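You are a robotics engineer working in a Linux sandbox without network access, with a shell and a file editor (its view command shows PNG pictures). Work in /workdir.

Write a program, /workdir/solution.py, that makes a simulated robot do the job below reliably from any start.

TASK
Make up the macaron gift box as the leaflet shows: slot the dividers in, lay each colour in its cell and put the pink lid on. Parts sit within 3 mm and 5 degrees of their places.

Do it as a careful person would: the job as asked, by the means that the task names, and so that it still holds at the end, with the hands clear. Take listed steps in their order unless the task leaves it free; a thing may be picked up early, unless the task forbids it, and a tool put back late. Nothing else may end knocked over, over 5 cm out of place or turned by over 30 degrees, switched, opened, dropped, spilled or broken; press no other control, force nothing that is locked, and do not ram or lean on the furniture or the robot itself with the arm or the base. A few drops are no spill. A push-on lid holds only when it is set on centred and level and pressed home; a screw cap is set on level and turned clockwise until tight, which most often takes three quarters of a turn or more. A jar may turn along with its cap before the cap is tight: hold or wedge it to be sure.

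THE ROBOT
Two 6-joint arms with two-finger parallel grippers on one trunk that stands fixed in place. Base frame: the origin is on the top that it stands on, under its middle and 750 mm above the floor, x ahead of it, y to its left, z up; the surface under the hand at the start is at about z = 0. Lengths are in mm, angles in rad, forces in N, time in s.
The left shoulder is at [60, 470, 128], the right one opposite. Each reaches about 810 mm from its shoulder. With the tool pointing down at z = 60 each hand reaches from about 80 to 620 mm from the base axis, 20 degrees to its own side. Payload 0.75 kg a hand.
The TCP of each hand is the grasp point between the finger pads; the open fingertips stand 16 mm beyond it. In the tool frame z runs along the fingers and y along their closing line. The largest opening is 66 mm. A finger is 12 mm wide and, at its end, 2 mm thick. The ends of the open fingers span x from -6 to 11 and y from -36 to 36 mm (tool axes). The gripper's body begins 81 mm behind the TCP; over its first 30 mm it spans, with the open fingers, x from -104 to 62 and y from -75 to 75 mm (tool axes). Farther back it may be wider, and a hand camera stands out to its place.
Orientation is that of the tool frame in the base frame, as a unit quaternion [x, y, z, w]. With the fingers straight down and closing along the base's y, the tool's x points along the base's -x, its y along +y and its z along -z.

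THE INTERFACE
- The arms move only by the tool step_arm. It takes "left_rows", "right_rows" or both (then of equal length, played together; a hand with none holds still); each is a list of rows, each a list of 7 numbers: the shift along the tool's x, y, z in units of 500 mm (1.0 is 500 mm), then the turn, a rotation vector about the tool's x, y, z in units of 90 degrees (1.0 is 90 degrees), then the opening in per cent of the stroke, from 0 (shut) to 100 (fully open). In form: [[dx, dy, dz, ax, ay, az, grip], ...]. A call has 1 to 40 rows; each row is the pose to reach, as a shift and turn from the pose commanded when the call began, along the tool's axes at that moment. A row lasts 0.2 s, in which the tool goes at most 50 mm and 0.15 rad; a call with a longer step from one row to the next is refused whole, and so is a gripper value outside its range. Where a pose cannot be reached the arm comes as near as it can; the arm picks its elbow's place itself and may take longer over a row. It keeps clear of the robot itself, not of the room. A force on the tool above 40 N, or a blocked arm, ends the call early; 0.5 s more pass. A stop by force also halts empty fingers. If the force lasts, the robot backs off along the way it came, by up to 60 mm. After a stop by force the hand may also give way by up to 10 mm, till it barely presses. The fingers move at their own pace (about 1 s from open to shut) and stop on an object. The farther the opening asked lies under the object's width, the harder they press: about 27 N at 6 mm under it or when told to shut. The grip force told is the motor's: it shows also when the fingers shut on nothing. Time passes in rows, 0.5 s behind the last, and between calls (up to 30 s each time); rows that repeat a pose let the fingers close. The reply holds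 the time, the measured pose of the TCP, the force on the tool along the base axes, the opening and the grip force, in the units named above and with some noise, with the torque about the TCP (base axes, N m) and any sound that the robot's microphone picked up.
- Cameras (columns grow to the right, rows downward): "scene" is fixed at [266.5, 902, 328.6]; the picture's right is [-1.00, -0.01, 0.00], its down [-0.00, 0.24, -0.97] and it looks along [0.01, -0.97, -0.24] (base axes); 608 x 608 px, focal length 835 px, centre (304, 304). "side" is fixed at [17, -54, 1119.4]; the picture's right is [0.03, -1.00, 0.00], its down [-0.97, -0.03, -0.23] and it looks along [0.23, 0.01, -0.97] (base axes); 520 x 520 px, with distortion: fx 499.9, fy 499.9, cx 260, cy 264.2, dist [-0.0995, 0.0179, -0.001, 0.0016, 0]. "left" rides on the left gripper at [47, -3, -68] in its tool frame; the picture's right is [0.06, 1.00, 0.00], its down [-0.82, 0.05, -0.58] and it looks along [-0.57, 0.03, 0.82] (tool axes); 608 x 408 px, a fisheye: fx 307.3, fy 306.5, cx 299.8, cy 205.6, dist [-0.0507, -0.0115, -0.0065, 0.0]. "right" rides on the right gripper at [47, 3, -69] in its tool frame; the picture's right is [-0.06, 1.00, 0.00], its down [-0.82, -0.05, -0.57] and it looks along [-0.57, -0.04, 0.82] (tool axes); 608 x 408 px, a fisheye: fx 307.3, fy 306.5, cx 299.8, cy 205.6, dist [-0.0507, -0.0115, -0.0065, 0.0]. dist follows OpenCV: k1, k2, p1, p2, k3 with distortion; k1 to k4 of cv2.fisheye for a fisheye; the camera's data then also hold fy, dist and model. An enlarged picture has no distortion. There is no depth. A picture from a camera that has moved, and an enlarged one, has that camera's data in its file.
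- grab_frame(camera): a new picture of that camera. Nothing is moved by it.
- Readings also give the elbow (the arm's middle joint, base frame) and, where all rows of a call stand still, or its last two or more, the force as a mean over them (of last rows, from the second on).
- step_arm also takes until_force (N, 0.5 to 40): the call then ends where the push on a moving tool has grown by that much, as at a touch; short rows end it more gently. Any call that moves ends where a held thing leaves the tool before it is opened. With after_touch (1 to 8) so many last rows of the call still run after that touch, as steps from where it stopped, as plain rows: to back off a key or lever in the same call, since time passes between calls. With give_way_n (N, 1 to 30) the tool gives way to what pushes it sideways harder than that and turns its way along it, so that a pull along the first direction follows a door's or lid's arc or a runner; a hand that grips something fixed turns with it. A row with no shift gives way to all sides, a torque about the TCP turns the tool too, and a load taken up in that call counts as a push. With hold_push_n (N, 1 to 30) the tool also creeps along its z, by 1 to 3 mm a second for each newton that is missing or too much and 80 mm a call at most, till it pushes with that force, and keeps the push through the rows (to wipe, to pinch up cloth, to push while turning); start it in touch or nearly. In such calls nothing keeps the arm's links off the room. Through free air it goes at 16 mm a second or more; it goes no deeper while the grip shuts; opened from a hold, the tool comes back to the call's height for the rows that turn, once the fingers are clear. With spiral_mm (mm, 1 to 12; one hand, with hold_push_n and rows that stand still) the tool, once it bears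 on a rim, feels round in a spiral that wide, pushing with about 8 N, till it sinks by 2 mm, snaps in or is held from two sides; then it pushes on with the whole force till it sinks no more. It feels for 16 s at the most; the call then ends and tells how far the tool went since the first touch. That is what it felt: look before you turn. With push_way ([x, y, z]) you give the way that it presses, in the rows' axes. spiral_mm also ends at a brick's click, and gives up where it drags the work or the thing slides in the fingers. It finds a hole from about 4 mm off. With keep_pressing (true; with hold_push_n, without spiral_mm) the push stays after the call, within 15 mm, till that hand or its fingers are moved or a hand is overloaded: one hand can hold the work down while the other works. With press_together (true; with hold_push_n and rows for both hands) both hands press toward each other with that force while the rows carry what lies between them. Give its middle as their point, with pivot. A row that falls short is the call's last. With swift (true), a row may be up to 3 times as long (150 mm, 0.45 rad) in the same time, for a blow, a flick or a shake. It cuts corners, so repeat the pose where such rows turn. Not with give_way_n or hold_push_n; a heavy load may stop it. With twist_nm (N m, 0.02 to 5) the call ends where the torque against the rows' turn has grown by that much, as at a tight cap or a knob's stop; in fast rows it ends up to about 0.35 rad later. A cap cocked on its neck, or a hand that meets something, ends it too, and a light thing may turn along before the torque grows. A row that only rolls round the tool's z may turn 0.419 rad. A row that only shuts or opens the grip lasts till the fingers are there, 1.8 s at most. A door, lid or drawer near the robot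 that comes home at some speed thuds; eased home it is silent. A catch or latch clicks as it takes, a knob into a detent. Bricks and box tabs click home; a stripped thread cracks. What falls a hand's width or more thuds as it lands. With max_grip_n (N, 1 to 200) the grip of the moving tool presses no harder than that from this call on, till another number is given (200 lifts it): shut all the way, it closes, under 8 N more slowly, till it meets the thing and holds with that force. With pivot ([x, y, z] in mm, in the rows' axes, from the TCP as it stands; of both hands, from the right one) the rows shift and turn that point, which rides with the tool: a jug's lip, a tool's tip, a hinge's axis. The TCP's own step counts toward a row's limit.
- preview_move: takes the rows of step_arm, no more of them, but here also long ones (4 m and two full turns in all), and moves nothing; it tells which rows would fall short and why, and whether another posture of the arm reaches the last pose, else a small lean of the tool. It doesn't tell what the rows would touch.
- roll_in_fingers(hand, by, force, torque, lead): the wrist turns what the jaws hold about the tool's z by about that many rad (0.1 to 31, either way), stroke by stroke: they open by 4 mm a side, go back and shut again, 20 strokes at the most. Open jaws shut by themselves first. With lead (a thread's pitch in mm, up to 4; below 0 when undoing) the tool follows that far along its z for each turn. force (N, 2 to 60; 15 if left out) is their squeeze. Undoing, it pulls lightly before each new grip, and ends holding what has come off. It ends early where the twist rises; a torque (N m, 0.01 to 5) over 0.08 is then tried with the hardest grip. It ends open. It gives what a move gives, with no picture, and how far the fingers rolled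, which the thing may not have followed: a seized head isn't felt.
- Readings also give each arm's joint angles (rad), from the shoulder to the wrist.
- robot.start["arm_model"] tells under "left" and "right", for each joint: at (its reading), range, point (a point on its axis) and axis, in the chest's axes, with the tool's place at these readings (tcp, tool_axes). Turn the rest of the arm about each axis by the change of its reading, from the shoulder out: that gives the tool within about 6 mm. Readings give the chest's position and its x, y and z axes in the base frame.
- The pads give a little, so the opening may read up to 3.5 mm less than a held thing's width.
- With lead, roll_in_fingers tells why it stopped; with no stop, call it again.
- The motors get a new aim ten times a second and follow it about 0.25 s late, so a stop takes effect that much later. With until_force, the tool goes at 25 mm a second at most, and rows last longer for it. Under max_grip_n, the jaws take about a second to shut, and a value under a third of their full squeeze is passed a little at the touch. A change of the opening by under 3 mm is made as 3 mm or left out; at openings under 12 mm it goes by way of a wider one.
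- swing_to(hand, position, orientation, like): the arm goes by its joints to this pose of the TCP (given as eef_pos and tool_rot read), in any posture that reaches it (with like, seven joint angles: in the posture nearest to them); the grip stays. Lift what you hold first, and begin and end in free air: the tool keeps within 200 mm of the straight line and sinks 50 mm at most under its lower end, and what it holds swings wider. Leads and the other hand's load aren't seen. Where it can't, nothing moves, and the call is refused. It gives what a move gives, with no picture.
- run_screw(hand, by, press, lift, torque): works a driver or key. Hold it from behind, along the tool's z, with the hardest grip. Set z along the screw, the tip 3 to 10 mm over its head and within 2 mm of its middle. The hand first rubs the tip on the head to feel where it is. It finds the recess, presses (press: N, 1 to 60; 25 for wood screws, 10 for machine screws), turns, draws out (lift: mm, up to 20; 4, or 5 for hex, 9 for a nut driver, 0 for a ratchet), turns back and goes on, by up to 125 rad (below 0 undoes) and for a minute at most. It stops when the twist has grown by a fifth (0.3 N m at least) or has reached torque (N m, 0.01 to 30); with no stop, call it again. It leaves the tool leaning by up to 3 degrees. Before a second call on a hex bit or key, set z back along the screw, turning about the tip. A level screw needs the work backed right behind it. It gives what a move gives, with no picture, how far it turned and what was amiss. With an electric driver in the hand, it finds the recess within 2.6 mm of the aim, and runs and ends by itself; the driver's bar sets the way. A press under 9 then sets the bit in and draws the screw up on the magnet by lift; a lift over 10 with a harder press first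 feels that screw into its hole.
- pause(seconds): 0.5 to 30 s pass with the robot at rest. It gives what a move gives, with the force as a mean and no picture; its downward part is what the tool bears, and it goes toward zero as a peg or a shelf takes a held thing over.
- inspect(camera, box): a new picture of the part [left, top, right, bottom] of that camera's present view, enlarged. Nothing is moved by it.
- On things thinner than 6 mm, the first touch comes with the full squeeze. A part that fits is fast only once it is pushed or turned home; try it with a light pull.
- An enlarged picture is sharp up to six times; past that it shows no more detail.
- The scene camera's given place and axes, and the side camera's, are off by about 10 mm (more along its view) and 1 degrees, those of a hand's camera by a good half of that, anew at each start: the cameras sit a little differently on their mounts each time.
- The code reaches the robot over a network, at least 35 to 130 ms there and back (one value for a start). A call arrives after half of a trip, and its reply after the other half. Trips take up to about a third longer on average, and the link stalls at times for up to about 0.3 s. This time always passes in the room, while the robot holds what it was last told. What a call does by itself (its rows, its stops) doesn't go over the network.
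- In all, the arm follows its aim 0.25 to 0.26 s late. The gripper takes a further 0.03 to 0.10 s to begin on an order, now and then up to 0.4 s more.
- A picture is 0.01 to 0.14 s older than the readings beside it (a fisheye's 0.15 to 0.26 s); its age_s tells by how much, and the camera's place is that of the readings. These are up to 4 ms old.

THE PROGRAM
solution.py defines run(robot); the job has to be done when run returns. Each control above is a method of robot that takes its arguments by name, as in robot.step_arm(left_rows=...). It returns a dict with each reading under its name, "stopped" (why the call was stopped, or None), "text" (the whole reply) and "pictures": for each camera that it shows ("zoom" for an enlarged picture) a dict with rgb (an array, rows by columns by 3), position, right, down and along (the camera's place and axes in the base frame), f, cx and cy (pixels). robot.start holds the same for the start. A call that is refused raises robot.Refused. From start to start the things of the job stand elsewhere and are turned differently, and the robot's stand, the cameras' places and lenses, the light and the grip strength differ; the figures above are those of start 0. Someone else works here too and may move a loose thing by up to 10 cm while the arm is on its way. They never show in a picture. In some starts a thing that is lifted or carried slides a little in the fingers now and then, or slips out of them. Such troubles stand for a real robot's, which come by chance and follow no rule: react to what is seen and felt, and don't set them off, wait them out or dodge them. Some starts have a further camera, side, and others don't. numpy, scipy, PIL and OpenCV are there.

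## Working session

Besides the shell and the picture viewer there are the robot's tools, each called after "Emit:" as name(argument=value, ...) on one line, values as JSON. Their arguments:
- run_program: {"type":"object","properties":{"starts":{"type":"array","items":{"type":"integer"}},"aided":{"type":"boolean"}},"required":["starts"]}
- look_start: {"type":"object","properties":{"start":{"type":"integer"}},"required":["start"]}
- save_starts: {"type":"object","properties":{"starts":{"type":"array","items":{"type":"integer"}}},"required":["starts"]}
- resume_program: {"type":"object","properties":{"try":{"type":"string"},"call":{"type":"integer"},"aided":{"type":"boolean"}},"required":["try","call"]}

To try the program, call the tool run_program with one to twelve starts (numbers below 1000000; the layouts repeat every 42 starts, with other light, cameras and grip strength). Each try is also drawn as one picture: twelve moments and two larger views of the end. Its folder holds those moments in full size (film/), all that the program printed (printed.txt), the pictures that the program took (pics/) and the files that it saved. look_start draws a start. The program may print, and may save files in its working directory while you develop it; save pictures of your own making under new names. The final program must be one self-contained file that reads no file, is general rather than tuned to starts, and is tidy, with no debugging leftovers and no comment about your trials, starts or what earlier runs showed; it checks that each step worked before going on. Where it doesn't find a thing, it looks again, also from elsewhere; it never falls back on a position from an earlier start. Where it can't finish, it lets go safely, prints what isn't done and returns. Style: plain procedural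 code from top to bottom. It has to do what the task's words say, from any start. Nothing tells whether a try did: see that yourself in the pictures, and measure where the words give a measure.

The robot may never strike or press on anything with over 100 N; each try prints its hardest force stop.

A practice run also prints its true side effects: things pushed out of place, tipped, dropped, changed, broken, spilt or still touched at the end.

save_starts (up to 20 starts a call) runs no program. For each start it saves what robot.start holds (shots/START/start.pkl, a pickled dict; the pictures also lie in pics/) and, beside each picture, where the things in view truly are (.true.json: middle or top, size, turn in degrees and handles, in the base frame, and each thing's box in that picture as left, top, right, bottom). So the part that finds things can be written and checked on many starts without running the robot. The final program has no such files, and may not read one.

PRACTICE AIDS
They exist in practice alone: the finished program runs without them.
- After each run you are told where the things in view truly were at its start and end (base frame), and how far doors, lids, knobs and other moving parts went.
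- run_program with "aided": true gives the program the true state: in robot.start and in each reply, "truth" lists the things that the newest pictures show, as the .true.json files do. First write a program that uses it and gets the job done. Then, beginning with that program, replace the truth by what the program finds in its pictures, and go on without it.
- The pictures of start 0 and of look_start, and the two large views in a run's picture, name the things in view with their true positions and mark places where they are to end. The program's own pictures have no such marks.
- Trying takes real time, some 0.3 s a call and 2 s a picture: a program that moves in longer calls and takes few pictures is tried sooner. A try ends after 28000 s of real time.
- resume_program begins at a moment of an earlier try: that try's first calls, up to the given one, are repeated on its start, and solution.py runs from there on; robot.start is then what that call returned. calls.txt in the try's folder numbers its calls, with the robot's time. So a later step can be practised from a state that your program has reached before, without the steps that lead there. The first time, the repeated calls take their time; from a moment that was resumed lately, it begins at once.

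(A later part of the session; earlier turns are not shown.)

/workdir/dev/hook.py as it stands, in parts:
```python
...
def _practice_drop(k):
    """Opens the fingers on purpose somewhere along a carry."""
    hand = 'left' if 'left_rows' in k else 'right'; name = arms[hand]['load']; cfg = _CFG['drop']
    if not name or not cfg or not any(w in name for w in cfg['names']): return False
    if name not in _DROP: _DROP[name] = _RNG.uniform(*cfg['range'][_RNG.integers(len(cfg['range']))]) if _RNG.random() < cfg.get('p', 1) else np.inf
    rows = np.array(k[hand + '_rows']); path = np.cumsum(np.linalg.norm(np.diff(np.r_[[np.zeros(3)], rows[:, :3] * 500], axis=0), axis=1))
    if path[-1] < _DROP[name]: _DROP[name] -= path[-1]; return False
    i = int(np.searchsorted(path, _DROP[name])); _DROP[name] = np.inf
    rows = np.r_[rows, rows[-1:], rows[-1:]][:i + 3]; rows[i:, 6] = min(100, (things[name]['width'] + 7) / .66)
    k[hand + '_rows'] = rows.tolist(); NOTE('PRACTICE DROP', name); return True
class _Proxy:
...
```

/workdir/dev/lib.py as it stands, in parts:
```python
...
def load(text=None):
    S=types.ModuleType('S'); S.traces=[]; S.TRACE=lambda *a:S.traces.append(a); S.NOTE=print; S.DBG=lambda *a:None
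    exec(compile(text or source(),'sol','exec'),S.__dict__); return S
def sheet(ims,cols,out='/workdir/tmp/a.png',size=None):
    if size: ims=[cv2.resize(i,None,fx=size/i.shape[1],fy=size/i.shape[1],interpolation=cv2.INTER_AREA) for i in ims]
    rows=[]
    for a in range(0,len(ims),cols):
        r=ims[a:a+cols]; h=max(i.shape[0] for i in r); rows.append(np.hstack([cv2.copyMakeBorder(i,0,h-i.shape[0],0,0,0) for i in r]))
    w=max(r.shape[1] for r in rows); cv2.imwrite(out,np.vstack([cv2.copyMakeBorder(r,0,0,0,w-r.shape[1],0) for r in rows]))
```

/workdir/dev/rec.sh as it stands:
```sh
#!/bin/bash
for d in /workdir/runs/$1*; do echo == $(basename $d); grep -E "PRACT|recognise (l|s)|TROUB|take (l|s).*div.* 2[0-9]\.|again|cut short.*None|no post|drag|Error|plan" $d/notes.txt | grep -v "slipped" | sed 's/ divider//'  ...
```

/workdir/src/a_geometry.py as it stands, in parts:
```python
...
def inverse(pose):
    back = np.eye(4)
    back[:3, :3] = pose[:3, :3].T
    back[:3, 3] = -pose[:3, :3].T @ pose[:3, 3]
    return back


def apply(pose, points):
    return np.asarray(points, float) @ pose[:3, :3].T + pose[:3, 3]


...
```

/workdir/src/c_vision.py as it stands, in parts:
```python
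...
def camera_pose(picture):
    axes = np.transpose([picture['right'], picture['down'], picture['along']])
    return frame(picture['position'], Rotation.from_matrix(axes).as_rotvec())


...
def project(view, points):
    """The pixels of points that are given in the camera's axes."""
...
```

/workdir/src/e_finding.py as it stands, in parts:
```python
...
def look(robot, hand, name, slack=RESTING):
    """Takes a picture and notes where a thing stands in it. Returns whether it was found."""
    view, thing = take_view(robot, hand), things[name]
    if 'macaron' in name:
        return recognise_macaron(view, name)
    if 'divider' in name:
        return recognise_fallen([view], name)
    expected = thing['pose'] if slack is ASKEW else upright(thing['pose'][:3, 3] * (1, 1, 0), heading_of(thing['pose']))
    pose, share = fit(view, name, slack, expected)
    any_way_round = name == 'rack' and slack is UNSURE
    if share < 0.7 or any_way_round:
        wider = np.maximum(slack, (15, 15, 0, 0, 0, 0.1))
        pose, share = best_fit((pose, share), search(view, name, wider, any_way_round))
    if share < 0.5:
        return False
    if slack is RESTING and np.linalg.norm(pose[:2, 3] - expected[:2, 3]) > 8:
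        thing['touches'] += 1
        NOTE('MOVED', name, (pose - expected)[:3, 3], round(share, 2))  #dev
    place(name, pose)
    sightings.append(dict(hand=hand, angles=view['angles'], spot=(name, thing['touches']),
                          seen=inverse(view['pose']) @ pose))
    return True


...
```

Emit:
run_program(starts=[68,81,82,83,95,100,111,112,113,114,121,133])

```text
start 68: the program ran to its end; ended at 803 s after 469 calls; force stops 0; side effects: none; picture: runs/042_start68/film.png
truly, at the start (base frame, mm): gift box middle [388.0, -100.0, 13.0], turned 67.0 degrees; long divider middle [307.0, -356.0, 20.0], turned -108.0 degrees; short divider middle [215.0, -326.0, 20.0], turned -108.0 degrees; short divider middle [246.0, -336.0, 20.0], turned -108.0 degrees; short divider middle [276.0, -346.0, 20.0], turned -108.0 degrees; red macaron middle [387.0, 266.0, 17.0], turned -110.0 degrees; orange macaron middle [431.0, 172.0, 17.0], turned -73.0 degrees; blue macaron middle [344.0, 359.0, 17.0], turned -36.0 degrees; beige macaron middle [294.0, 222.0, 17.0], turned 1.0 degrees; blue macaron middle [363.0, 197.0, 17.0], turned -99.0 degrees; beige macaron middle [412.0, 334.0, 17.0], turned -62.0 degrees; red macaron middle [456.0, 241.0, 17.0], turned -25.0 degrees; orange macaron middle [319.0, 290.0, 17.0], turned 12.0 degrees; gift box lid middle [531.0, -377.0, 26.0], turned -102.0 degrees; square tray middle [387.0, 266.0, 6.0], turned -110.0 degrees; black macaron middle [481.0, 309.0, 17.0], turned -110.0 degrees
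truly, at the end (base frame, mm): gift box middle [219.0, -3.0, 13.0], turned 0.0 degrees; long divider middle [219.0, -4.0, 16.0], turned 0.0 degrees; short divider middle [169.0, -3.0, 16.0], turned -90.0 degrees; short divider middle [270.0, -4.0, 16.0], turned -90.0 degrees; short divider middle [220.0, -3.0, 16.0], turned -90.0 degrees; red macaron middle [144.0, -27.0, 17.0], turned -157.0 degrees; orange macaron middle [296.0, 20.0, 17.0], turned 121.0 degrees; blue macaron middle [244.0, -28.0, 17.0], turned -87.0 degrees; beige macaron middle [195.0, 22.0, 17.0], turned -29.0 degrees; blue macaron middle [144.0, 23.0, 17.0], turned -98.0 degrees; beige macaron middle [294.0, -29.0, 17.0], turned -108.0 degrees; red macaron middle [245.0, 22.0, 17.0], turned -115.0 degrees; orange macaron middle [194.0, -28.0, 17.0], turned -26.0 degrees; gift box lid middle [220.0, -3.0, 32.0], turned 0.0 degrees; divider rack middle [262.0, -342.0, 8.0], turned -109.0 degrees; square tray middle [387.0, 266.0, 6.0], turned -110.0 degrees
The gift box is made up.

start 81: the program ran to its end; ended at 807 s after 477 calls; force stops 0; side effects: none; picture: runs/042_start81/film.png
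truly, at the start (base frame, mm): gift box middle [349.0, -56.0, 13.0], turned 134.0 degrees; long divider middle [366.0, -364.0, 20.0], turned -98.0 degrees; short divider middle [271.0, -350.0, 20.0], turned -98.0 degrees; short divider middle [303.0, -354.0, 20.0], turned -98.0 degrees; short divider middle [335.0, -359.0, 20.0], turned -98.0 degrees; red macaron middle [303.0, 277.0, 17.0], turned -69.0 degrees; orange macaron middle [397.0, 234.0, 17.0], turned -32.0 degrees; blue macaron middle [209.0, 319.0, 17.0], turned 5.0 degrees; beige macaron middle [261.0, 183.0, 17.0], turned 42.0 degrees; blue macaron middle [329.0, 208.0, 17.0], turned -58.0 degrees; beige macaron middle [277.0, 345.0, 17.0], turned -21.0 degrees; red macaron middle [371.0, 302.0, 17.0], turned 16.0 degrees; orange macaron middle [235.0, 251.0, 17.0], turned 53.0 degrees; gift box lid middle [466.0, -326.0, 26.0], turned -93.0 degrees; square tray middle [303.0, 277.0, 6.0], turned -69.0 degrees; black macaron middle [346.0, 371.0, 17.0], turned -69.0 degrees
truly, at the end (base frame, mm): gift box middle [218.0, -2.0, 13.0], turned 180.0 degrees; long divider middle [217.0, -2.0, 16.0], turned 0.0 degrees; short divider middle [168.0, -2.0, 16.0], turned -90.0 degrees; short divider middle [268.0, -2.0, 16.0], turned -90.0 degrees; short divider middle [218.0, -2.0, 16.0], turned -90.0 degrees; red macaron middle [143.0, -26.0, 17.0], turned -175.0 degrees; orange macaron middle [293.0, 23.0, 17.0], turned -64.0 degrees; blue macaron middle [243.0, -27.0, 17.0], turned -25.0 degrees; beige macaron middle [193.0, 24.0, 17.0], turned 25.0 degrees; blue macaron middle [143.0, 25.0, 17.0], turned -60.0 degrees; beige macaron middle [292.0, -27.0, 17.0], turned -51.0 degrees; red macaron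 middle [244.0, 23.0, 17.0], turned -30.0 degrees; orange macaron middle [193.0, -28.0, 17.0], turned -158.0 degrees; gift box lid middle [217.0, -3.0, 32.0], turned 0.0 degrees; black macaron middle [346.0, 371.0, 17.0], turned -69.0 degrees; divider rack middle [321.0, -357.0, 8.0], turned -99.0 degrees
Trouble: the orange macaron 2 slipped out of the fingers.
The gift box is made up.

start 82: the program ran to its end; ended at 783 s after 475 calls; force stops 0; side effects: none; picture: runs/042_start82/film.png
truly, at the start (base frame, mm): gift box middle [268.0, -11.0, 13.0], turned 13.0 degrees; long divider middle [227.0, -227.0, 20.0], turned -55.0 degrees; short divider middle [148.0, -283.0, 20.0], turned -55.0 degrees; short divider middle [175.0, -264.0, 20.0], turned -55.0 degrees; short divider middle [201.0, -246.0, 20.0], turned -55.0 degrees; red macaron middle [304.0, 325.0, 17.0], turned -102.0 degrees; orange macaron middle [360.0, 239.0, 17.0], turned -65.0 degrees; blue macaron middle [248.0, 412.0, 17.0], turned -28.0 degrees; beige macaron middle [217.0, 269.0, 17.0], turned 9.0 degrees; blue macaron middle [289.0, 254.0, 17.0], turned -91.0 degrees; beige macaron middle [319.0, 397.0, 17.0], turned -54.0 degrees; red macaron middle [375.0, 310.0, 17.0], turned -17.0 degrees; orange macaron middle [233.0, 340.0, 17.0], turned 20.0 degrees; gift box lid middle [380.0, -225.0, 26.0], turned -100.0 degrees; black macaron middle [391.0, 381.0, 17.0], turned -102.0 degrees; square tray middle [304.0, 325.0, 6.0], turned -102.0 degrees
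truly, at the end (base frame, mm): gift box middle [219.0, -5.0, 13.0], turned -1.0 degrees; long divider middle [218.0, -6.0, 16.0], turned -1.0 degrees; short divider middle [169.0, -5.0, 16.0], turned 89.0 degrees; short divider middle [269.0, -6.0, 16.0], turned -91.0 degrees; short divider middle [219.0, -6.0, 16.0], turned -91.0 degrees; red macaron middle [144.0, -30.0, 17.0], turned -146.0 degrees; orange macaron middle [295.0, 19.0, 17.0], turned -94.0 degrees; blue macaron middle [243.0, -31.0, 17.0], turned -88.0 degrees; beige macaron middle [195.0, 19.0, 17.0], turned -22.0 degrees; blue macaron middle [144.0, 20.0, 17.0], turned -91.0 degrees; beige macaron middle [294.0, -32.0, 17.0], turned -98.0 degrees; red macaron middle [244.0, 20.0, 17.0], turned -62.0 degrees; orange macaron middle [194.0, -30.0, 17.0], turned -24.0 degrees; gift box lid middle [219.0, -6.0, 32.0], turned -1.0 degrees; black macaron middle [391.0, 381.0, 17.0], turned -102.0 degrees; square tray middle [304.0, 325.0, 6.0], turned -102.0 degrees
The gift box is made up.

start 83: the program ran to its end; ended at 708 s after 449 calls; force stops 0; side effects: none; picture: runs/042_start83/film.png
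truly, at the start (base frame, mm): gift box middle [425.0, 13.0, 13.0], turned -21.0 degrees; long divider middle [216.0, -163.0, 20.0], turned -119.0 degrees; short divider middle [132.0, -117.0, 20.0], turned -119.0 degrees; short divider middle [160.0, -132.0, 20.0], turned -119.0 degrees; short divider middle [188.0, -148.0, 20.0], turned -119.0 degrees; red macaron middle [267.0, 321.0, 17.0], turned -100.0 degrees; orange macaron middle [326.0, 236.0, 17.0], turned -63.0 degrees; blue macaron middle [208.0, 406.0, 17.0], turned -26.0 degrees; beige macaron middle [182.0, 262.0, 17.0], turned 11.0 degrees; blue macaron middle [254.0, 249.0, 17.0], turned -89.0 degrees; beige macaron middle [280.0, 393.0, 17.0], turned -52.0 degrees; red macaron middle [339.0, 308.0, 17.0], turned -15.0 degrees; orange macaron middle [195.0, 334.0, 17.0], turned 22.0 degrees; gift box lid middle [366.0, -309.0, 26.0], turned -81.0 degrees; black macaron middle [352.0, 379.0, 17.0], turned -100.0 degrees; square tray middle [267.0, 321.0, 6.0], turned -100.0 degrees
truly, at the end (base frame, mm): gift box middle [212.0, 23.0, 13.0], turned -22.0 degrees; long divider middle [212.0, 23.0, 16.0], turned -22.0 degrees; short divider middle [166.0, 42.0, 16.0], turned 68.0 degrees; short divider middle [258.0, 4.0, 16.0], turned -112.0 degrees; short divider middle [212.0, 23.0, 16.0], turned -112.0 degrees; red macaron middle [245.0, 36.0, 17.0], turned -136.0 degrees; orange macaron middle [291.0, 18.0, 17.0], turned -86.0 degrees; blue macaron middle [225.0, -10.0, 17.0], turned -3.0 degrees; beige macaron middle [199.0, 56.0, 17.0], turned 3.0 degrees; blue macaron middle [152.0, 75.0, 17.0], turned -96.0 degrees; beige macaron middle [272.0, -29.0, 17.0], turned -105.0 degrees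; red macaron middle [131.0, 28.0, 17.0], turned -52.0 degrees; orange macaron middle [180.0, 10.0, 17.0], turned -16.0 degrees; gift box lid middle [212.0, 23.0, 32.0], turned -22.0 degrees; black macaron middle [352.0, 379.0, 17.0], turned -100.0 degrees; square tray middle [267.0, 321.0, 6.0], turned -100.0 degrees
The gift box is made up.

start 95: the program ran to its end; ended at 784 s after 479 calls; force stops 0; side effects: none; picture: runs/042_start95/film.png
truly, at the start (base frame, mm): gift box middle [321.0, -34.0, 13.0], turned 19.0 degrees; long divider middle [226.0, -303.0, 20.0], turned -108.0 degrees; short divider middle [135.0, -273.0, 20.0], turned -108.0 degrees; short divider middle [166.0, -283.0, 20.0], turned -108.0 degrees; short divider middle [196.0, -293.0, 20.0], turned -108.0 degrees; red macaron middle [276.0, 240.0, 17.0], turned -108.0 degrees; orange macaron middle [323.0, 149.0, 17.0], turned -71.0 degrees; blue macaron middle [229.0, 332.0, 17.0], turned -34.0 degrees; beige macaron middle [184.0, 193.0, 17.0], turned 3.0 degrees; blue macaron middle [253.0, 171.0, 17.0], turned -97.0 degrees; beige macaron middle [298.0, 310.0, 17.0], turned -60.0 degrees; red macaron middle [345.0, 218.0, 17.0], turned -23.0 degrees; orange macaron middle [206.0, 263.0, 17.0], turned 14.0 degrees; gift box lid middle [438.0, -293.0, 26.0], turned -158.0 degrees; black macaron middle [368.0, 288.0, 17.0], turned -108.0 degrees; square tray middle [276.0, 240.0, 6.0], turned -108.0 degrees
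truly, at the end (base frame, mm): gift box middle [218.0, -7.0, 13.0], turned -1.0 degrees; long divider middle [218.0, -7.0, 16.0], turned -1.0 degrees; short divider middle [168.0, -6.0, 16.0], turned -91.0 degrees; short divider middle [268.0, -7.0, 16.0], turned -91.0 degrees; short divider middle [218.0, -7.0, 16.0], turned -91.0 degrees; red macaron middle [243.0, 17.0, 17.0], turned -136.0 degrees; orange macaron middle [193.0, -31.0, 17.0], turned -101.0 degrees; blue macaron middle [144.0, 20.0, 17.0], turned -34.0 degrees; beige macaron middle [194.0, 19.0, 17.0], turned -12.0 degrees; blue macaron middle [243.0, -32.0, 17.0], turned -113.0 degrees; beige macaron middle [292.0, -32.0, 17.0], turned -91.0 degrees; red macaron middle [143.0, -31.0, 17.0], turned -49.0 degrees; orange macaron middle [294.0, 18.0, 17.0], turned 0.0 degrees; gift box lid middle [219.0, -7.0, 32.0], turned 179.0 degrees; black macaron middle [368.0, 288.0, 17.0], turned -108.0 degrees; divider rack middle [182.0, -289.0, 8.0], turned -108.0 degrees
Trouble: the beige macaron 2 slipped out of the fingers.
The gift box is made up.

start 100: the program ran to its end; ended at 737 s after 446 calls; force stops 0; side effects: none; picture: runs/042_start100/film.png
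truly, at the start (base frame, mm): gift box middle [238.0, -98.0, 13.0], turned -32.0 degrees; long divider middle [321.0, -321.0, 20.0], turned -107.0 degrees; short divider middle [229.0, -293.0, 20.0], turned -107.0 degrees; short divider middle [259.0, -303.0, 20.0], turned -107.0 degrees; short divider middle [290.0, -312.0, 20.0], turned -107.0 degrees; red macaron middle [239.0, 217.0, 17.0], turned -76.0 degrees; orange macaron middle [327.0, 163.0, 17.0], turned -39.0 degrees; blue macaron middle [151.0, 270.0, 17.0], turned -2.0 degrees; beige macaron middle [186.0, 128.0, 17.0], turned 35.0 degrees; blue macaron middle [257.0, 146.0, 17.0], turned -65.0 degrees; beige macaron middle [221.0, 287.0, 17.0], turned -28.0 degrees; red macaron middle [310.0, 234.0, 17.0], turned 9.0 degrees; orange macaron middle [168.0, 199.0, 17.0], turned 46.0 degrees; gift box lid middle [456.0, -250.0, 26.0], turned -81.0 degrees; black macaron middle [292.0, 305.0, 17.0], turned -76.0 degrees; square tray middle [239.0, 217.0, 6.0], turned -76.0 degrees
truly, at the end (base frame, mm): gift box middle [235.0, -13.0, 13.0], turned 10.0 degrees; long divider middle [235.0, -13.0, 16.0], turned 10.0 degrees; short divider middle [185.0, -21.0, 16.0], turned -80.0 degrees; short divider middle [284.0, -4.0, 16.0], turned -80.0 degrees; short divider middle [235.0, -13.0, 16.0], turned -80.0 degrees; red macaron middle [256.0, 16.0, 17.0], turned -101.0 degrees; orange macaron middle [215.0, -42.0, 17.0], turned -60.0 degrees; blue macaron middle [263.0, -34.0, 17.0], turned -9.0 degrees; beige macaron middle [207.0, 7.0, 17.0], turned 32.0 degrees; blue macaron middle [156.0, -1.0, 17.0], turned -117.0 degrees; beige macaron middle [313.0, -26.0, 17.0], turned -50.0 degrees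; red macaron middle [165.0, -50.0, 17.0], turned -12.0 degrees; orange macaron middle [305.0, 25.0, 17.0], turned 54.0 degrees; gift box lid middle [235.0, -13.0, 32.0], turned -170.0 degrees; black macaron middle [292.0, 305.0, 17.0], turned -76.0 degrees; divider rack middle [275.0, -307.0, 8.0], turned -107.0 degrees
The gift box is made up.

start 111: the program ran to its end; ended at 731 s after 445 calls; force stops 0; side effects: none; picture: runs/042_start111/film.png
truly, at the start (base frame, mm): gift box middle [265.0, -41.0, 13.0], turned 136.0 degrees; long divider middle [211.0, -276.0, 20.0], turned -56.0 degrees; short divider middle [131.0, -330.0, 20.0], turned -56.0 degrees; short divider middle [157.0, -312.0, 20.0], turned -56.0 degrees; short divider middle [184.0, -294.0, 20.0], turned -56.0 degrees; red macaron middle [147.0, 235.0, 17.0], turned -95.0 degrees; orange macaron middle [213.0, 155.0, 17.0], turned -58.0 degrees; blue macaron middle [82.0, 314.0, 17.0], turned -21.0 degrees; beige macaron middle [68.0, 169.0, 17.0], turned 16.0 degrees; blue macaron middle [140.0, 162.0, 17.0], turned -84.0 degrees; beige macaron middle [154.0, 307.0, 17.0], turned -47.0 degrees; red macaron middle [220.0, 228.0, 17.0], turned -10.0 degrees; orange macaron middle [75.0, 242.0, 17.0], turned 27.0 degrees; gift box lid middle [476.0, -399.0, 26.0], turned 138.0 degrees; leaflet middle [556.0, 13.0, 133.0], turned -88.0 degrees; black macaron middle [227.0, 301.0, 17.0], turned -95.0 degrees
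truly, at the end (base frame, mm): gift box middle [212.0, -3.0, 13.0], turned -179.0 degrees; long divider middle [212.0, -3.0, 16.0], turned 1.0 degrees; short divider middle [162.0, -4.0, 16.0], turned 91.0 degrees; short divider middle [262.0, -2.0, 16.0], turned 91.0 degrees; short divider middle [212.0, -3.0, 16.0], turned -89.0 degrees; red macaron middle [236.0, 22.0, 17.0], turned -95.0 degrees; orange macaron middle [287.0, 23.0, 17.0], turned -58.0 degrees; blue macaron middle [237.0, -28.0, 17.0], turned -6.0 degrees; beige macaron middle [186.0, 22.0, 17.0], turned 30.0 degrees; blue macaron middle [136.0, 21.0, 17.0], turned -55.0 degrees; beige macaron middle [288.0, -26.0, 17.0], turned -64.0 degrees; red macaron middle [137.0, -29.0, 17.0], turned -101.0 degrees; orange macaron middle [187.0, -28.0, 17.0], turned 42.0 degrees; gift box lid middle [212.0, -3.0, 32.0], turned -179.0 degrees; black macaron middle [227.0, 301.0, 17.0], turned -95.0 degrees; divider rack middle [171.0, -303.0, 8.0], turned -57.0 degrees
The gift box is made up.

start 112: the program ran to its end; ended at 801 s after 493 calls; force stops 0; side effects: none; picture: runs/042_start112/film.png
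truly, at the start (base frame, mm): gift box middle [391.0, 73.0, 13.0], turned -1.0 degrees; long divider middle [386.0, -159.0, 20.0], turned -114.0 degrees; short divider middle [299.0, -120.0, 20.0], turned -114.0 degrees; short divider middle [328.0, -133.0, 20.0], turned -114.0 degrees; short divider middle [357.0, -146.0, 20.0], turned -114.0 degrees; red macaron middle [280.0, 310.0, 17.0], turned -101.0 degrees; orange macaron middle [338.0, 224.0, 17.0], turned -64.0 degrees; blue macaron middle [222.0, 395.0, 17.0], turned -27.0 degrees; beige macaron middle [195.0, 251.0, 17.0], turned 10.0 degrees; blue macaron middle [267.0, 238.0, 17.0], turned -90.0 degrees; beige macaron middle [294.0, 381.0, 17.0], turned -53.0 degrees; red macaron middle [352.0, 296.0, 17.0], turned -16.0 degrees; orange macaron middle [208.0, 323.0, 17.0], turned 21.0 degrees; gift box lid middle [557.0, -363.0, 26.0], turned 173.0 degrees; divider rack middle [343.0, -139.0, 8.0], turned -114.0 degrees; square tray middle [280.0, 310.0, 6.0], turned -101.0 degrees
truly, at the end (base frame, mm): gift box middle [222.0, -22.0, 13.0], turned 20.0 degrees; long divider middle [222.0, -23.0, 16.0], turned 20.0 degrees; short divider middle [175.0, -39.0, 16.0], turned -70.0 degrees; short divider middle [269.0, -5.0, 16.0], turned -70.0 degrees; short divider middle [222.0, -22.0, 16.0], turned -70.0 degrees; red macaron middle [238.0, 10.0, 17.0], turned -141.0 degrees; orange macaron middle [285.0, 27.0, 17.0], turned -90.0 degrees; blue macaron middle [255.0, -39.0, 17.0], turned -82.0 degrees; beige macaron middle [190.0, -7.0, 17.0], turned -15.0 degrees; blue macaron middle [144.0, -24.0, 17.0], turned -115.0 degrees; beige macaron middle [301.0, -21.0, 17.0], turned -93.0 degrees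; red macaron middle [160.0, -72.0, 17.0], turned -54.0 degrees; orange macaron middle [207.0, -54.0, 17.0], turned -19.0 degrees; gift box lid middle [222.0, -23.0, 32.0], turned 20.0 degrees; black macaron middle [365.0, 368.0, 17.0], turned -101.0 degrees; square tray middle [280.0, 310.0, 6.0], turned -101.0 degrees
The gift box is made up.

start 113: the program ran to its end; ended at 769 s after 471 calls; force stops 0; side effects: none; picture: runs/042_start113/film.png
truly, at the start (base frame, mm): gift box middle [227.0, -93.0, 13.0], turned 93.0 degrees; long divider middle [311.0, -336.0, 20.0], turned -101.0 degrees; short divider middle [217.0, -318.0, 20.0], turned -101.0 degrees; short divider middle [248.0, -324.0, 20.0], turned -101.0 degrees; short divider middle [280.0, -330.0, 20.0], turned -101.0 degrees; red macaron middle [249.0, 205.0, 17.0], turned -54.0 degrees; orange macaron middle [351.0, 189.0, 17.0], turned -17.0 degrees; blue macaron middle [147.0, 221.0, 17.0], turned 20.0 degrees; beige macaron middle [233.0, 103.0, 17.0], turned 57.0 degrees; blue macaron middle [292.0, 146.0, 17.0], turned -43.0 degrees; beige macaron middle [206.0, 264.0, 17.0], turned -6.0 degrees; red macaron middle [308.0, 248.0, 17.0], turned 31.0 degrees; orange macaron middle [190.0, 162.0, 17.0], turned 68.0 degrees; gift box lid middle [455.0, -236.0, 26.0], turned 111.0 degrees; divider rack middle [264.0, -327.0, 8.0], turned -101.0 degrees; square tray middle [249.0, 205.0, 6.0], turned -54.0 degrees
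truly, at the end (base frame, mm): gift box middle [246.0, -21.0, 13.0], turned 20.0 degrees; long divider middle [246.0, -21.0, 16.0], turned -160.0 degrees; short divider middle [294.0, -4.0, 16.0], turned -70.0 degrees; short divider middle [200.0, -38.0, 16.0], turned -70.0 degrees; short divider middle [247.0, -21.0, 16.0], turned -70.0 degrees; red macaron middle [233.0, -54.0, 17.0], turned -78.0 degrees; orange macaron middle [184.0, -71.0, 17.0], turned -42.0 degrees; blue macaron middle [215.0, -6.0, 17.0], turned 26.0 degrees; beige macaron middle [167.0, -24.0, 17.0], turned 47.0 degrees; blue macaron middle [325.0, -19.0, 17.0], turned -51.0 degrees; beige macaron middle [278.0, -36.0, 17.0], turned -15.0 degrees; red macaron middle [309.0, 28.0, 17.0], turned 7.0 degrees; orange macaron middle [261.0, 11.0, 17.0], turned 73.0 degrees; gift box lid middle [246.0, -21.0, 32.0], turned -160.0 degrees; black macaron middle [265.0, 307.0, 17.0], turned -54.0 degrees; divider rack middle [265.0, -327.0, 8.0], turned -101.0 degrees
Trouble: the red macaron 1 is no longer where it was.
The gift box is made up.

start 114: the program ran to its end; ended at 795 s after 470 calls; force stops 0; side effects: none; picture: runs/042_start114/film.png
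truly, at the start (base frame, mm): gift box middle [252.0, -70.0, 13.0], turned -179.0 degrees; long divider middle [178.0, -258.0, 20.0], turned -111.0 degrees; short divider middle [88.0, -224.0, 20.0], turned -111.0 degrees; short divider middle [118.0, -235.0, 20.0], turned -111.0 degrees; short divider middle [148.0, -247.0, 20.0], turned -111.0 degrees; red macaron middle [300.0, 215.0, 17.0], turned -101.0 degrees; orange macaron middle [358.0, 130.0, 17.0], turned -64.0 degrees; blue macaron middle [242.0, 301.0, 17.0], turned -27.0 degrees; beige macaron middle [215.0, 157.0, 17.0], turned 10.0 degrees; blue macaron middle [287.0, 144.0, 17.0], turned -90.0 degrees; beige macaron middle [314.0, 287.0, 17.0], turned -53.0 degrees; red macaron middle [372.0, 202.0, 17.0], turned -16.0 degrees; orange macaron middle [228.0, 229.0, 17.0], turned 21.0 degrees; gift box lid middle [332.0, -263.0, 26.0], turned -110.0 degrees; square tray middle [300.0, 215.0, 6.0], turned -101.0 degrees; black macaron middle [385.0, 274.0, 17.0], turned -101.0 degrees
truly, at the end (base frame, mm): gift box middle [214.0, -20.0, 13.0], turned 179.0 degrees; long divider middle [213.0, -20.0, 16.0], turned -1.0 degrees; short divider middle [164.0, -19.0, 16.0], turned -91.0 degrees; short divider middle [264.0, -21.0, 16.0], turned -91.0 degrees; short divider middle [214.0, -20.0, 16.0], turned -91.0 degrees; red macaron middle [239.0, 4.0, 17.0], turned -133.0 degrees; orange macaron middle [288.0, 2.0, 17.0], turned -80.0 degrees; blue macaron middle [139.0, 7.0, 17.0], turned -27.0 degrees; beige macaron middle [189.0, 7.0, 17.0], turned -5.0 degrees; blue macaron middle [238.0, -46.0, 17.0], turned -106.0 degrees; beige macaron middle [288.0, -46.0, 17.0], turned -84.0 degrees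; red macaron middle [138.0, -43.0, 17.0], turned -121.0 degrees; orange macaron middle [188.0, -44.0, 17.0], turned 5.0 degrees; gift box lid middle [213.0, -20.0, 32.0], turned -1.0 degrees; black macaron middle [385.0, 274.0, 17.0], turned -101.0 degrees; square tray middle [300.0, 215.0, 6.0], turned -101.0 degrees
The gift box is made up.

start 121: the program ran to its end; ended at 757 s after 456 calls; force stops 0; side effects: none; picture: runs/042_start121/film.png
truly, at the start (base frame, mm): gift box middle [284.0, -92.0, 13.0], turned -7.0 degrees; long divider middle [319.0, -336.0, 20.0], turned -82.0 degrees; short divider middle [224.0, -349.0, 20.0], turned -82.0 degrees; short divider middle [256.0, -345.0, 20.0], turned -82.0 degrees; short divider middle [287.0, -341.0, 20.0], turned -82.0 degrees; red macaron middle [253.0, 171.0, 17.0], turned -118.0 degrees; orange macaron middle [283.0, 72.0, 17.0], turned -81.0 degrees; blue macaron middle [223.0, 270.0, 17.0], turned -44.0 degrees; beige macaron middle [154.0, 141.0, 17.0], turned -7.0 degrees; blue macaron middle [219.0, 106.0, 17.0], turned -107.0 degrees; beige macaron middle [287.0, 236.0, 17.0], turned -70.0 degrees; red macaron middle [318.0, 137.0, 17.0], turned -33.0 degrees; orange macaron middle [188.0, 205.0, 17.0], turned 4.0 degrees; gift box lid middle [515.0, -387.0, 26.0], turned 100.0 degrees; black macaron middle [352.0, 201.0, 17.0], turned -118.0 degrees; square tray middle [253.0, 171.0, 6.0], turned -118.0 degrees
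truly, at the end (base frame, mm): gift box middle [208.0, -51.0, 13.0], turned -11.0 degrees; long divider middle [207.0, -52.0, 16.0], turned -11.0 degrees; short divider middle [158.0, -42.0, 16.0], turned -101.0 degrees; short divider middle [257.0, -61.0, 16.0], turned -101.0 degrees; short divider middle [208.0, -52.0, 16.0], turned -101.0 degrees; red macaron middle [130.0, -62.0, 17.0], turned 156.0 degrees; orange macaron middle [286.0, -41.0, 17.0], turned -92.0 degrees; blue macaron middle [139.0, -12.0, 17.0], turned -10.0 degrees; beige macaron middle [187.0, -22.0, 17.0], turned -17.0 degrees; blue macaron middle [228.0, -80.0, 17.0], turned -118.0 degrees; beige macaron middle [277.0, -91.0, 17.0], turned -96.0 degrees; red macaron middle [237.0, -32.0, 17.0], turned -57.0 degrees; orange macaron middle [179.0, -72.0, 17.0], turned -7.0 degrees; gift box lid middle [208.0, -52.0, 32.0], turned 169.0 degrees; divider rack middle [275.0, -342.0, 8.0], turned -83.0 degrees; square tray middle [253.0, 171.0, 6.0], turned -118.0 degrees
The gift box is made up.

start 133: the program ran to its end; ended at 814 s after 441 calls; force stops 0; side effects: none; picture: runs/042_start133/film.png
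truly, at the start (base frame, mm): gift box middle [208.0, -128.0, 13.0], turned -16.0 degrees; long divider middle [322.0, -335.0, 20.0], turned -70.0 degrees; short divider middle [232.0, -369.0, 20.0], turned -70.0 degrees; short divider middle [262.0, -358.0, 20.0], turned -70.0 degrees; short divider middle [292.0, -347.0, 20.0], turned -70.0 degrees; red macaron middle [396.0, 158.0, 17.0], turned -81.0 degrees; orange macaron middle [479.0, 97.0, 17.0], turned -44.0 degrees; blue macaron middle [313.0, 220.0, 17.0], turned -7.0 degrees; beige macaron middle [335.0, 75.0, 17.0], turned 30.0 degrees; blue macaron middle [407.0, 86.0, 17.0], turned -70.0 degrees; beige macaron middle [385.0, 230.0, 17.0], turned -33.0 degrees; red macaron middle [468.0, 169.0, 17.0], turned 4.0 degrees; orange macaron middle [324.0, 147.0, 17.0], turned 41.0 degrees; gift box lid middle [537.0, -359.0, 26.0], turned 142.0 degrees; square tray middle [396.0, 158.0, 6.0], turned -81.0 degrees; divider rack middle [277.0, -352.0, 8.0], turned -70.0 degrees
truly, at the end (base frame, mm): gift box middle [198.0, 19.0, 13.0], turned -51.0 degrees; long divider middle [199.0, 19.0, 16.0], turned -51.0 degrees; short divider middle [167.0, 58.0, 16.0], turned 39.0 degrees; short divider middle [230.0, -20.0, 16.0], turned 39.0 degrees; short divider middle [198.0, 19.0, 16.0], turned 39.0 degrees; red macaron middle [64.0, 16.0, 13.0], turned -57.0 degrees; orange macaron middle [264.0, -22.0, 17.0], turned -80.0 degrees; blue macaron middle [170.0, 92.0, 17.0], turned 17.0 degrees; beige macaron middle [335.0, 75.0, 17.0], turned 30.0 degrees; blue macaron middle [407.0, 86.0, 17.0], turned -70.0 degrees; beige macaron middle [202.0, 55.0, 17.0], turned -70.0 degrees; red macaron middle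 [233.0, 15.0, 17.0], turned 58.0 degrees; orange macaron middle [324.0, 147.0, 17.0], turned 41.0 degrees; gift box lid middle [537.0, -359.0, 26.0], turned 142.0 degrees; divider rack middle [279.0, -352.0, 8.0], turned -70.0 degrees; black macaron middle [457.0, 241.0, 17.0], turned -81.0 degrees
Trouble: the red macaron 2 slipped out of the fingers.
Trouble: the red macaron 2 is not to be seen.
Trouble: the red macaron 2 is not to be seen.
Trouble: the red macaron 2 is not to be seen.
Trouble: the red macaron 2 is not to be seen.
Trouble: the red macaron 2 is not to be seen.
Trouble: the red macaron 2 is not to be seen.
Not done: the red macaron 2, the orange macaron 2, the blue macaron 2, the beige macaron 2, the last look at the blue macaron 1, the last look at the beige macaron 1, the last look at the red macaron 1, the last look at the orange macaron 1, the last look at the red macaron 2, the last look at the orange macaron 2, the last look at the blue macaron 2, the last look at the beige macaron 2, the lid.
```

```bash
cd /workdir && ls runs/042_start133/film; ls runs/042_start133/pics/*.png | sed 's/.*\///; s/.png//' | awk -F_ '$1>285 && $1<345' | tr '\n' ' '; sed -n 298,322p runs/042_start133/calls.txt | tr '\n' ';'; python3 - <<'E'
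import numpy as np; p=np.load('/workdir/tmp/pole.npy'); print(p.shape); print(p if p.size<40 else '')
E
```

```text
00_0s.png
01_27s.png
02_62s.png
03_117s.png
04_162s.png
05_208s.png
06_257s.png
07_319s.png
08_397s.png
09_548s.png
10_679s.png
11_814s.png
289_left 291_left 295_left 300_left 302_left 304_left 315_left 317_left 320_left 325_left 328_left 330_left 341_left 343_left 298 531.1 s step_arm;299 533.2 s step_arm;300 534.3 s step_arm;301 537.9 s step_arm;302 538.1 s grab_frame;303 540.0 s step_arm;304 540.1 s grab_frame;305 542.6 s step_arm;306 544.0 s step_arm;307 545.1 s step_arm;308 545.2 s grab_frame;309 547.4 s step_arm;310 548.3 s step_arm;311 550.0 s step_arm;312 551.5 s step_arm;313 551.6 s grab_frame;314 555.4 s step_arm;315 555.5 s grab_frame;316 556.9 s step_arm;317 557.0 s grab_frame;318 558.8 s step_arm;319 559.8 s step_arm;320 560.9 s step_arm;321 563.3 s step_arm;322 564.1 s step_arm;(4,)
[ 0.   0.  -0.1  0. ]
```

View /workdir/runs/042_start133/film.png

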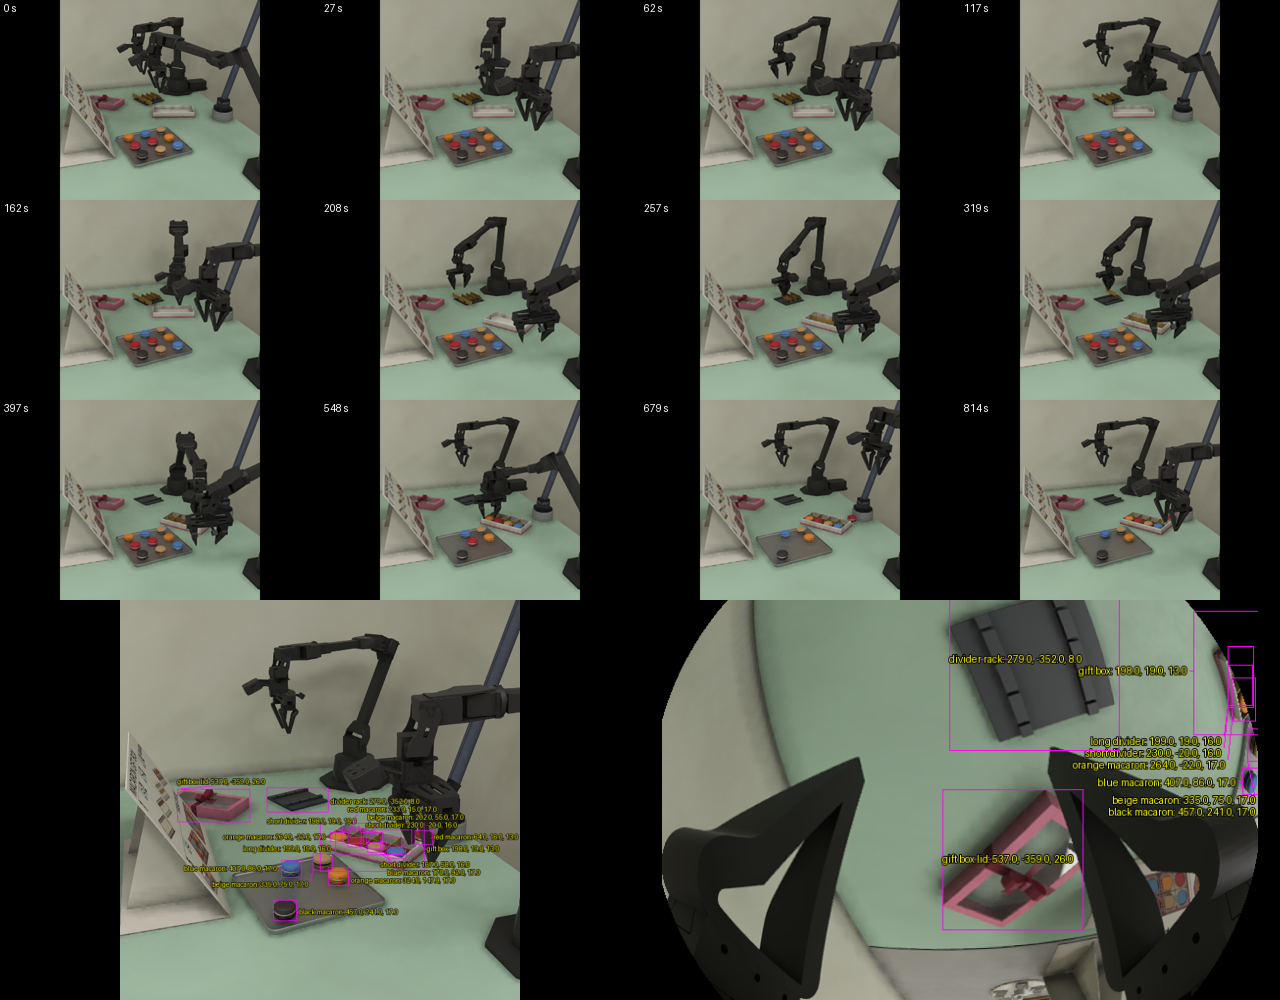

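```bash
cd /workdir && cat > tmp/u5.py <<'E'
import sys; sys.path.insert(0,'/workdir/tmp'); from r3 import *
import glob,os,re
for d in sorted(glob.glob('/workdir/runs/0[234]*')):
    if not os.path.exists(d+'/notes.txt'): continue
    N=open(d+'/notes.txt').read()
    ev=re.findall(r'\[(\d+)\] TROUBLE the (\w+ macaron \d) slipped',N)
    if not ev: continue
    L=log(os.path.basename(d))
    for k,name in ev:
        k=int(k); p0=L['calls'][k][3][name][0][:3,3] if k<len(L['calls']) else None
        m=[n for n in L['notes'] if n.startswith('[') and int(n[1:n.index(']')])>k and ('recognise '+name in n)]
        if p0 is None or not m: continue
        for n in m[:4]:
            kk=int(n[1:n.index(']')])
            if float(n.split()[5])>.6: break
        p1=L['calls'][min(kk,len(L['calls'])-1)][3][name][0]; b=np.linalg.inv(L['calls'][k][3]['box'][0])@np.r_[p0,1]
        print(os.path.basename(d)[:3]+'_'+d.split('start')[1],'P' if 'PRACTICE DROP '+name in N else 'R','z%.0f'%p0[2],'box' if abs(b[0])<125 and abs(b[1])<75 else '   ','d%.0f'%np.linalg.norm((p1[:3,3]-p0)[:2]),'up%.1f'%p1[2,2],end=' | ')
E
python3 tmp/u5.py | fold -w 230; python3 - <<'E'
import sys; sys.path.insert(0,'/workdir/tmp'); from r3 import *
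import json
S=load(); ims=[]
for f in ('runs/042_start133/pics/000_scene','shots/37/pics/000_scene','shots/35/pics/000_side'):
    v=json.load(open(f+'.json')); im=cv2.imread(f+'.png'); v['rgb']=im; v.setdefault('f',v.get('fx')); T=S.inverse(S.camera_pose(v)); im=cv2.resize(im,None,fx=2,fy=2)
    a=np.linspace(0,2*np.pi,40)
    for z,r in((0,45),(50,45)): cv2.polylines(im,[(S.project(v,S.apply(T,np.c_[r*np.cos(a),r*np.sin(a),a*0+z]))*2).astype(np.int32)],False,(0,255,255),1)
    for x in (0,-50,-100,-150):
      for z in range(0,500,50): cv2.circle(im,tuple((S.project(v,S.apply(T,(x,0,z)))[0]*2).astype(int)),2,(0,0,255),-1)
    c=(S.project(v,S.apply(T,(-50,0,150)))[0]*2).astype(int); im=cv2.copyMakeBorder(im,400,400,400,400,0); ims.append(im[c[1]+100:c[1]+720,c[0]+180:c[0]+620])
sheet(ims,3)
E
```

```text
026_42 P z74 box d98 up1.0 | 026_42 P z10 box d3 up1.0 | 026_42 P z82 box d48 up1.0 | 026_42 P z77 box d92 up1.0 | 026_42 P z47     d0 up1.0 | 026_43 P z75 box d0 up1.0 | 026_44 P z73 box d53 up1.0 | 026_44 P z38 box d1 up1.0 | 02
6_44 P z57     d1 up1.0 | 026_44 P z56     d36 up1.0 | 026_44 P z37 box d2 up1.0 | 026_45 P z55     d2 up1.0 | 026_45 P z78 box d72 up1.0 | 026_45 P z44     d2 up1.0 | 026_45 P z43     d0 up1.0 | 026_45 P z44     d2 up1.0 | 026_45
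 P z38 box d3 up1.0 | 026_45 P z60     d36 up1.0 | 031_55 R z71     d56 up1.0 | 031_56 R z67     d31 up1.0 | 031_58 R z36 box d2 up1.0 | 036_88 R z78 box d15 up1.0 | 036_89 R z76 box d67 up1.0 | 039_79 R z35 box d3 up1.0 | 
```

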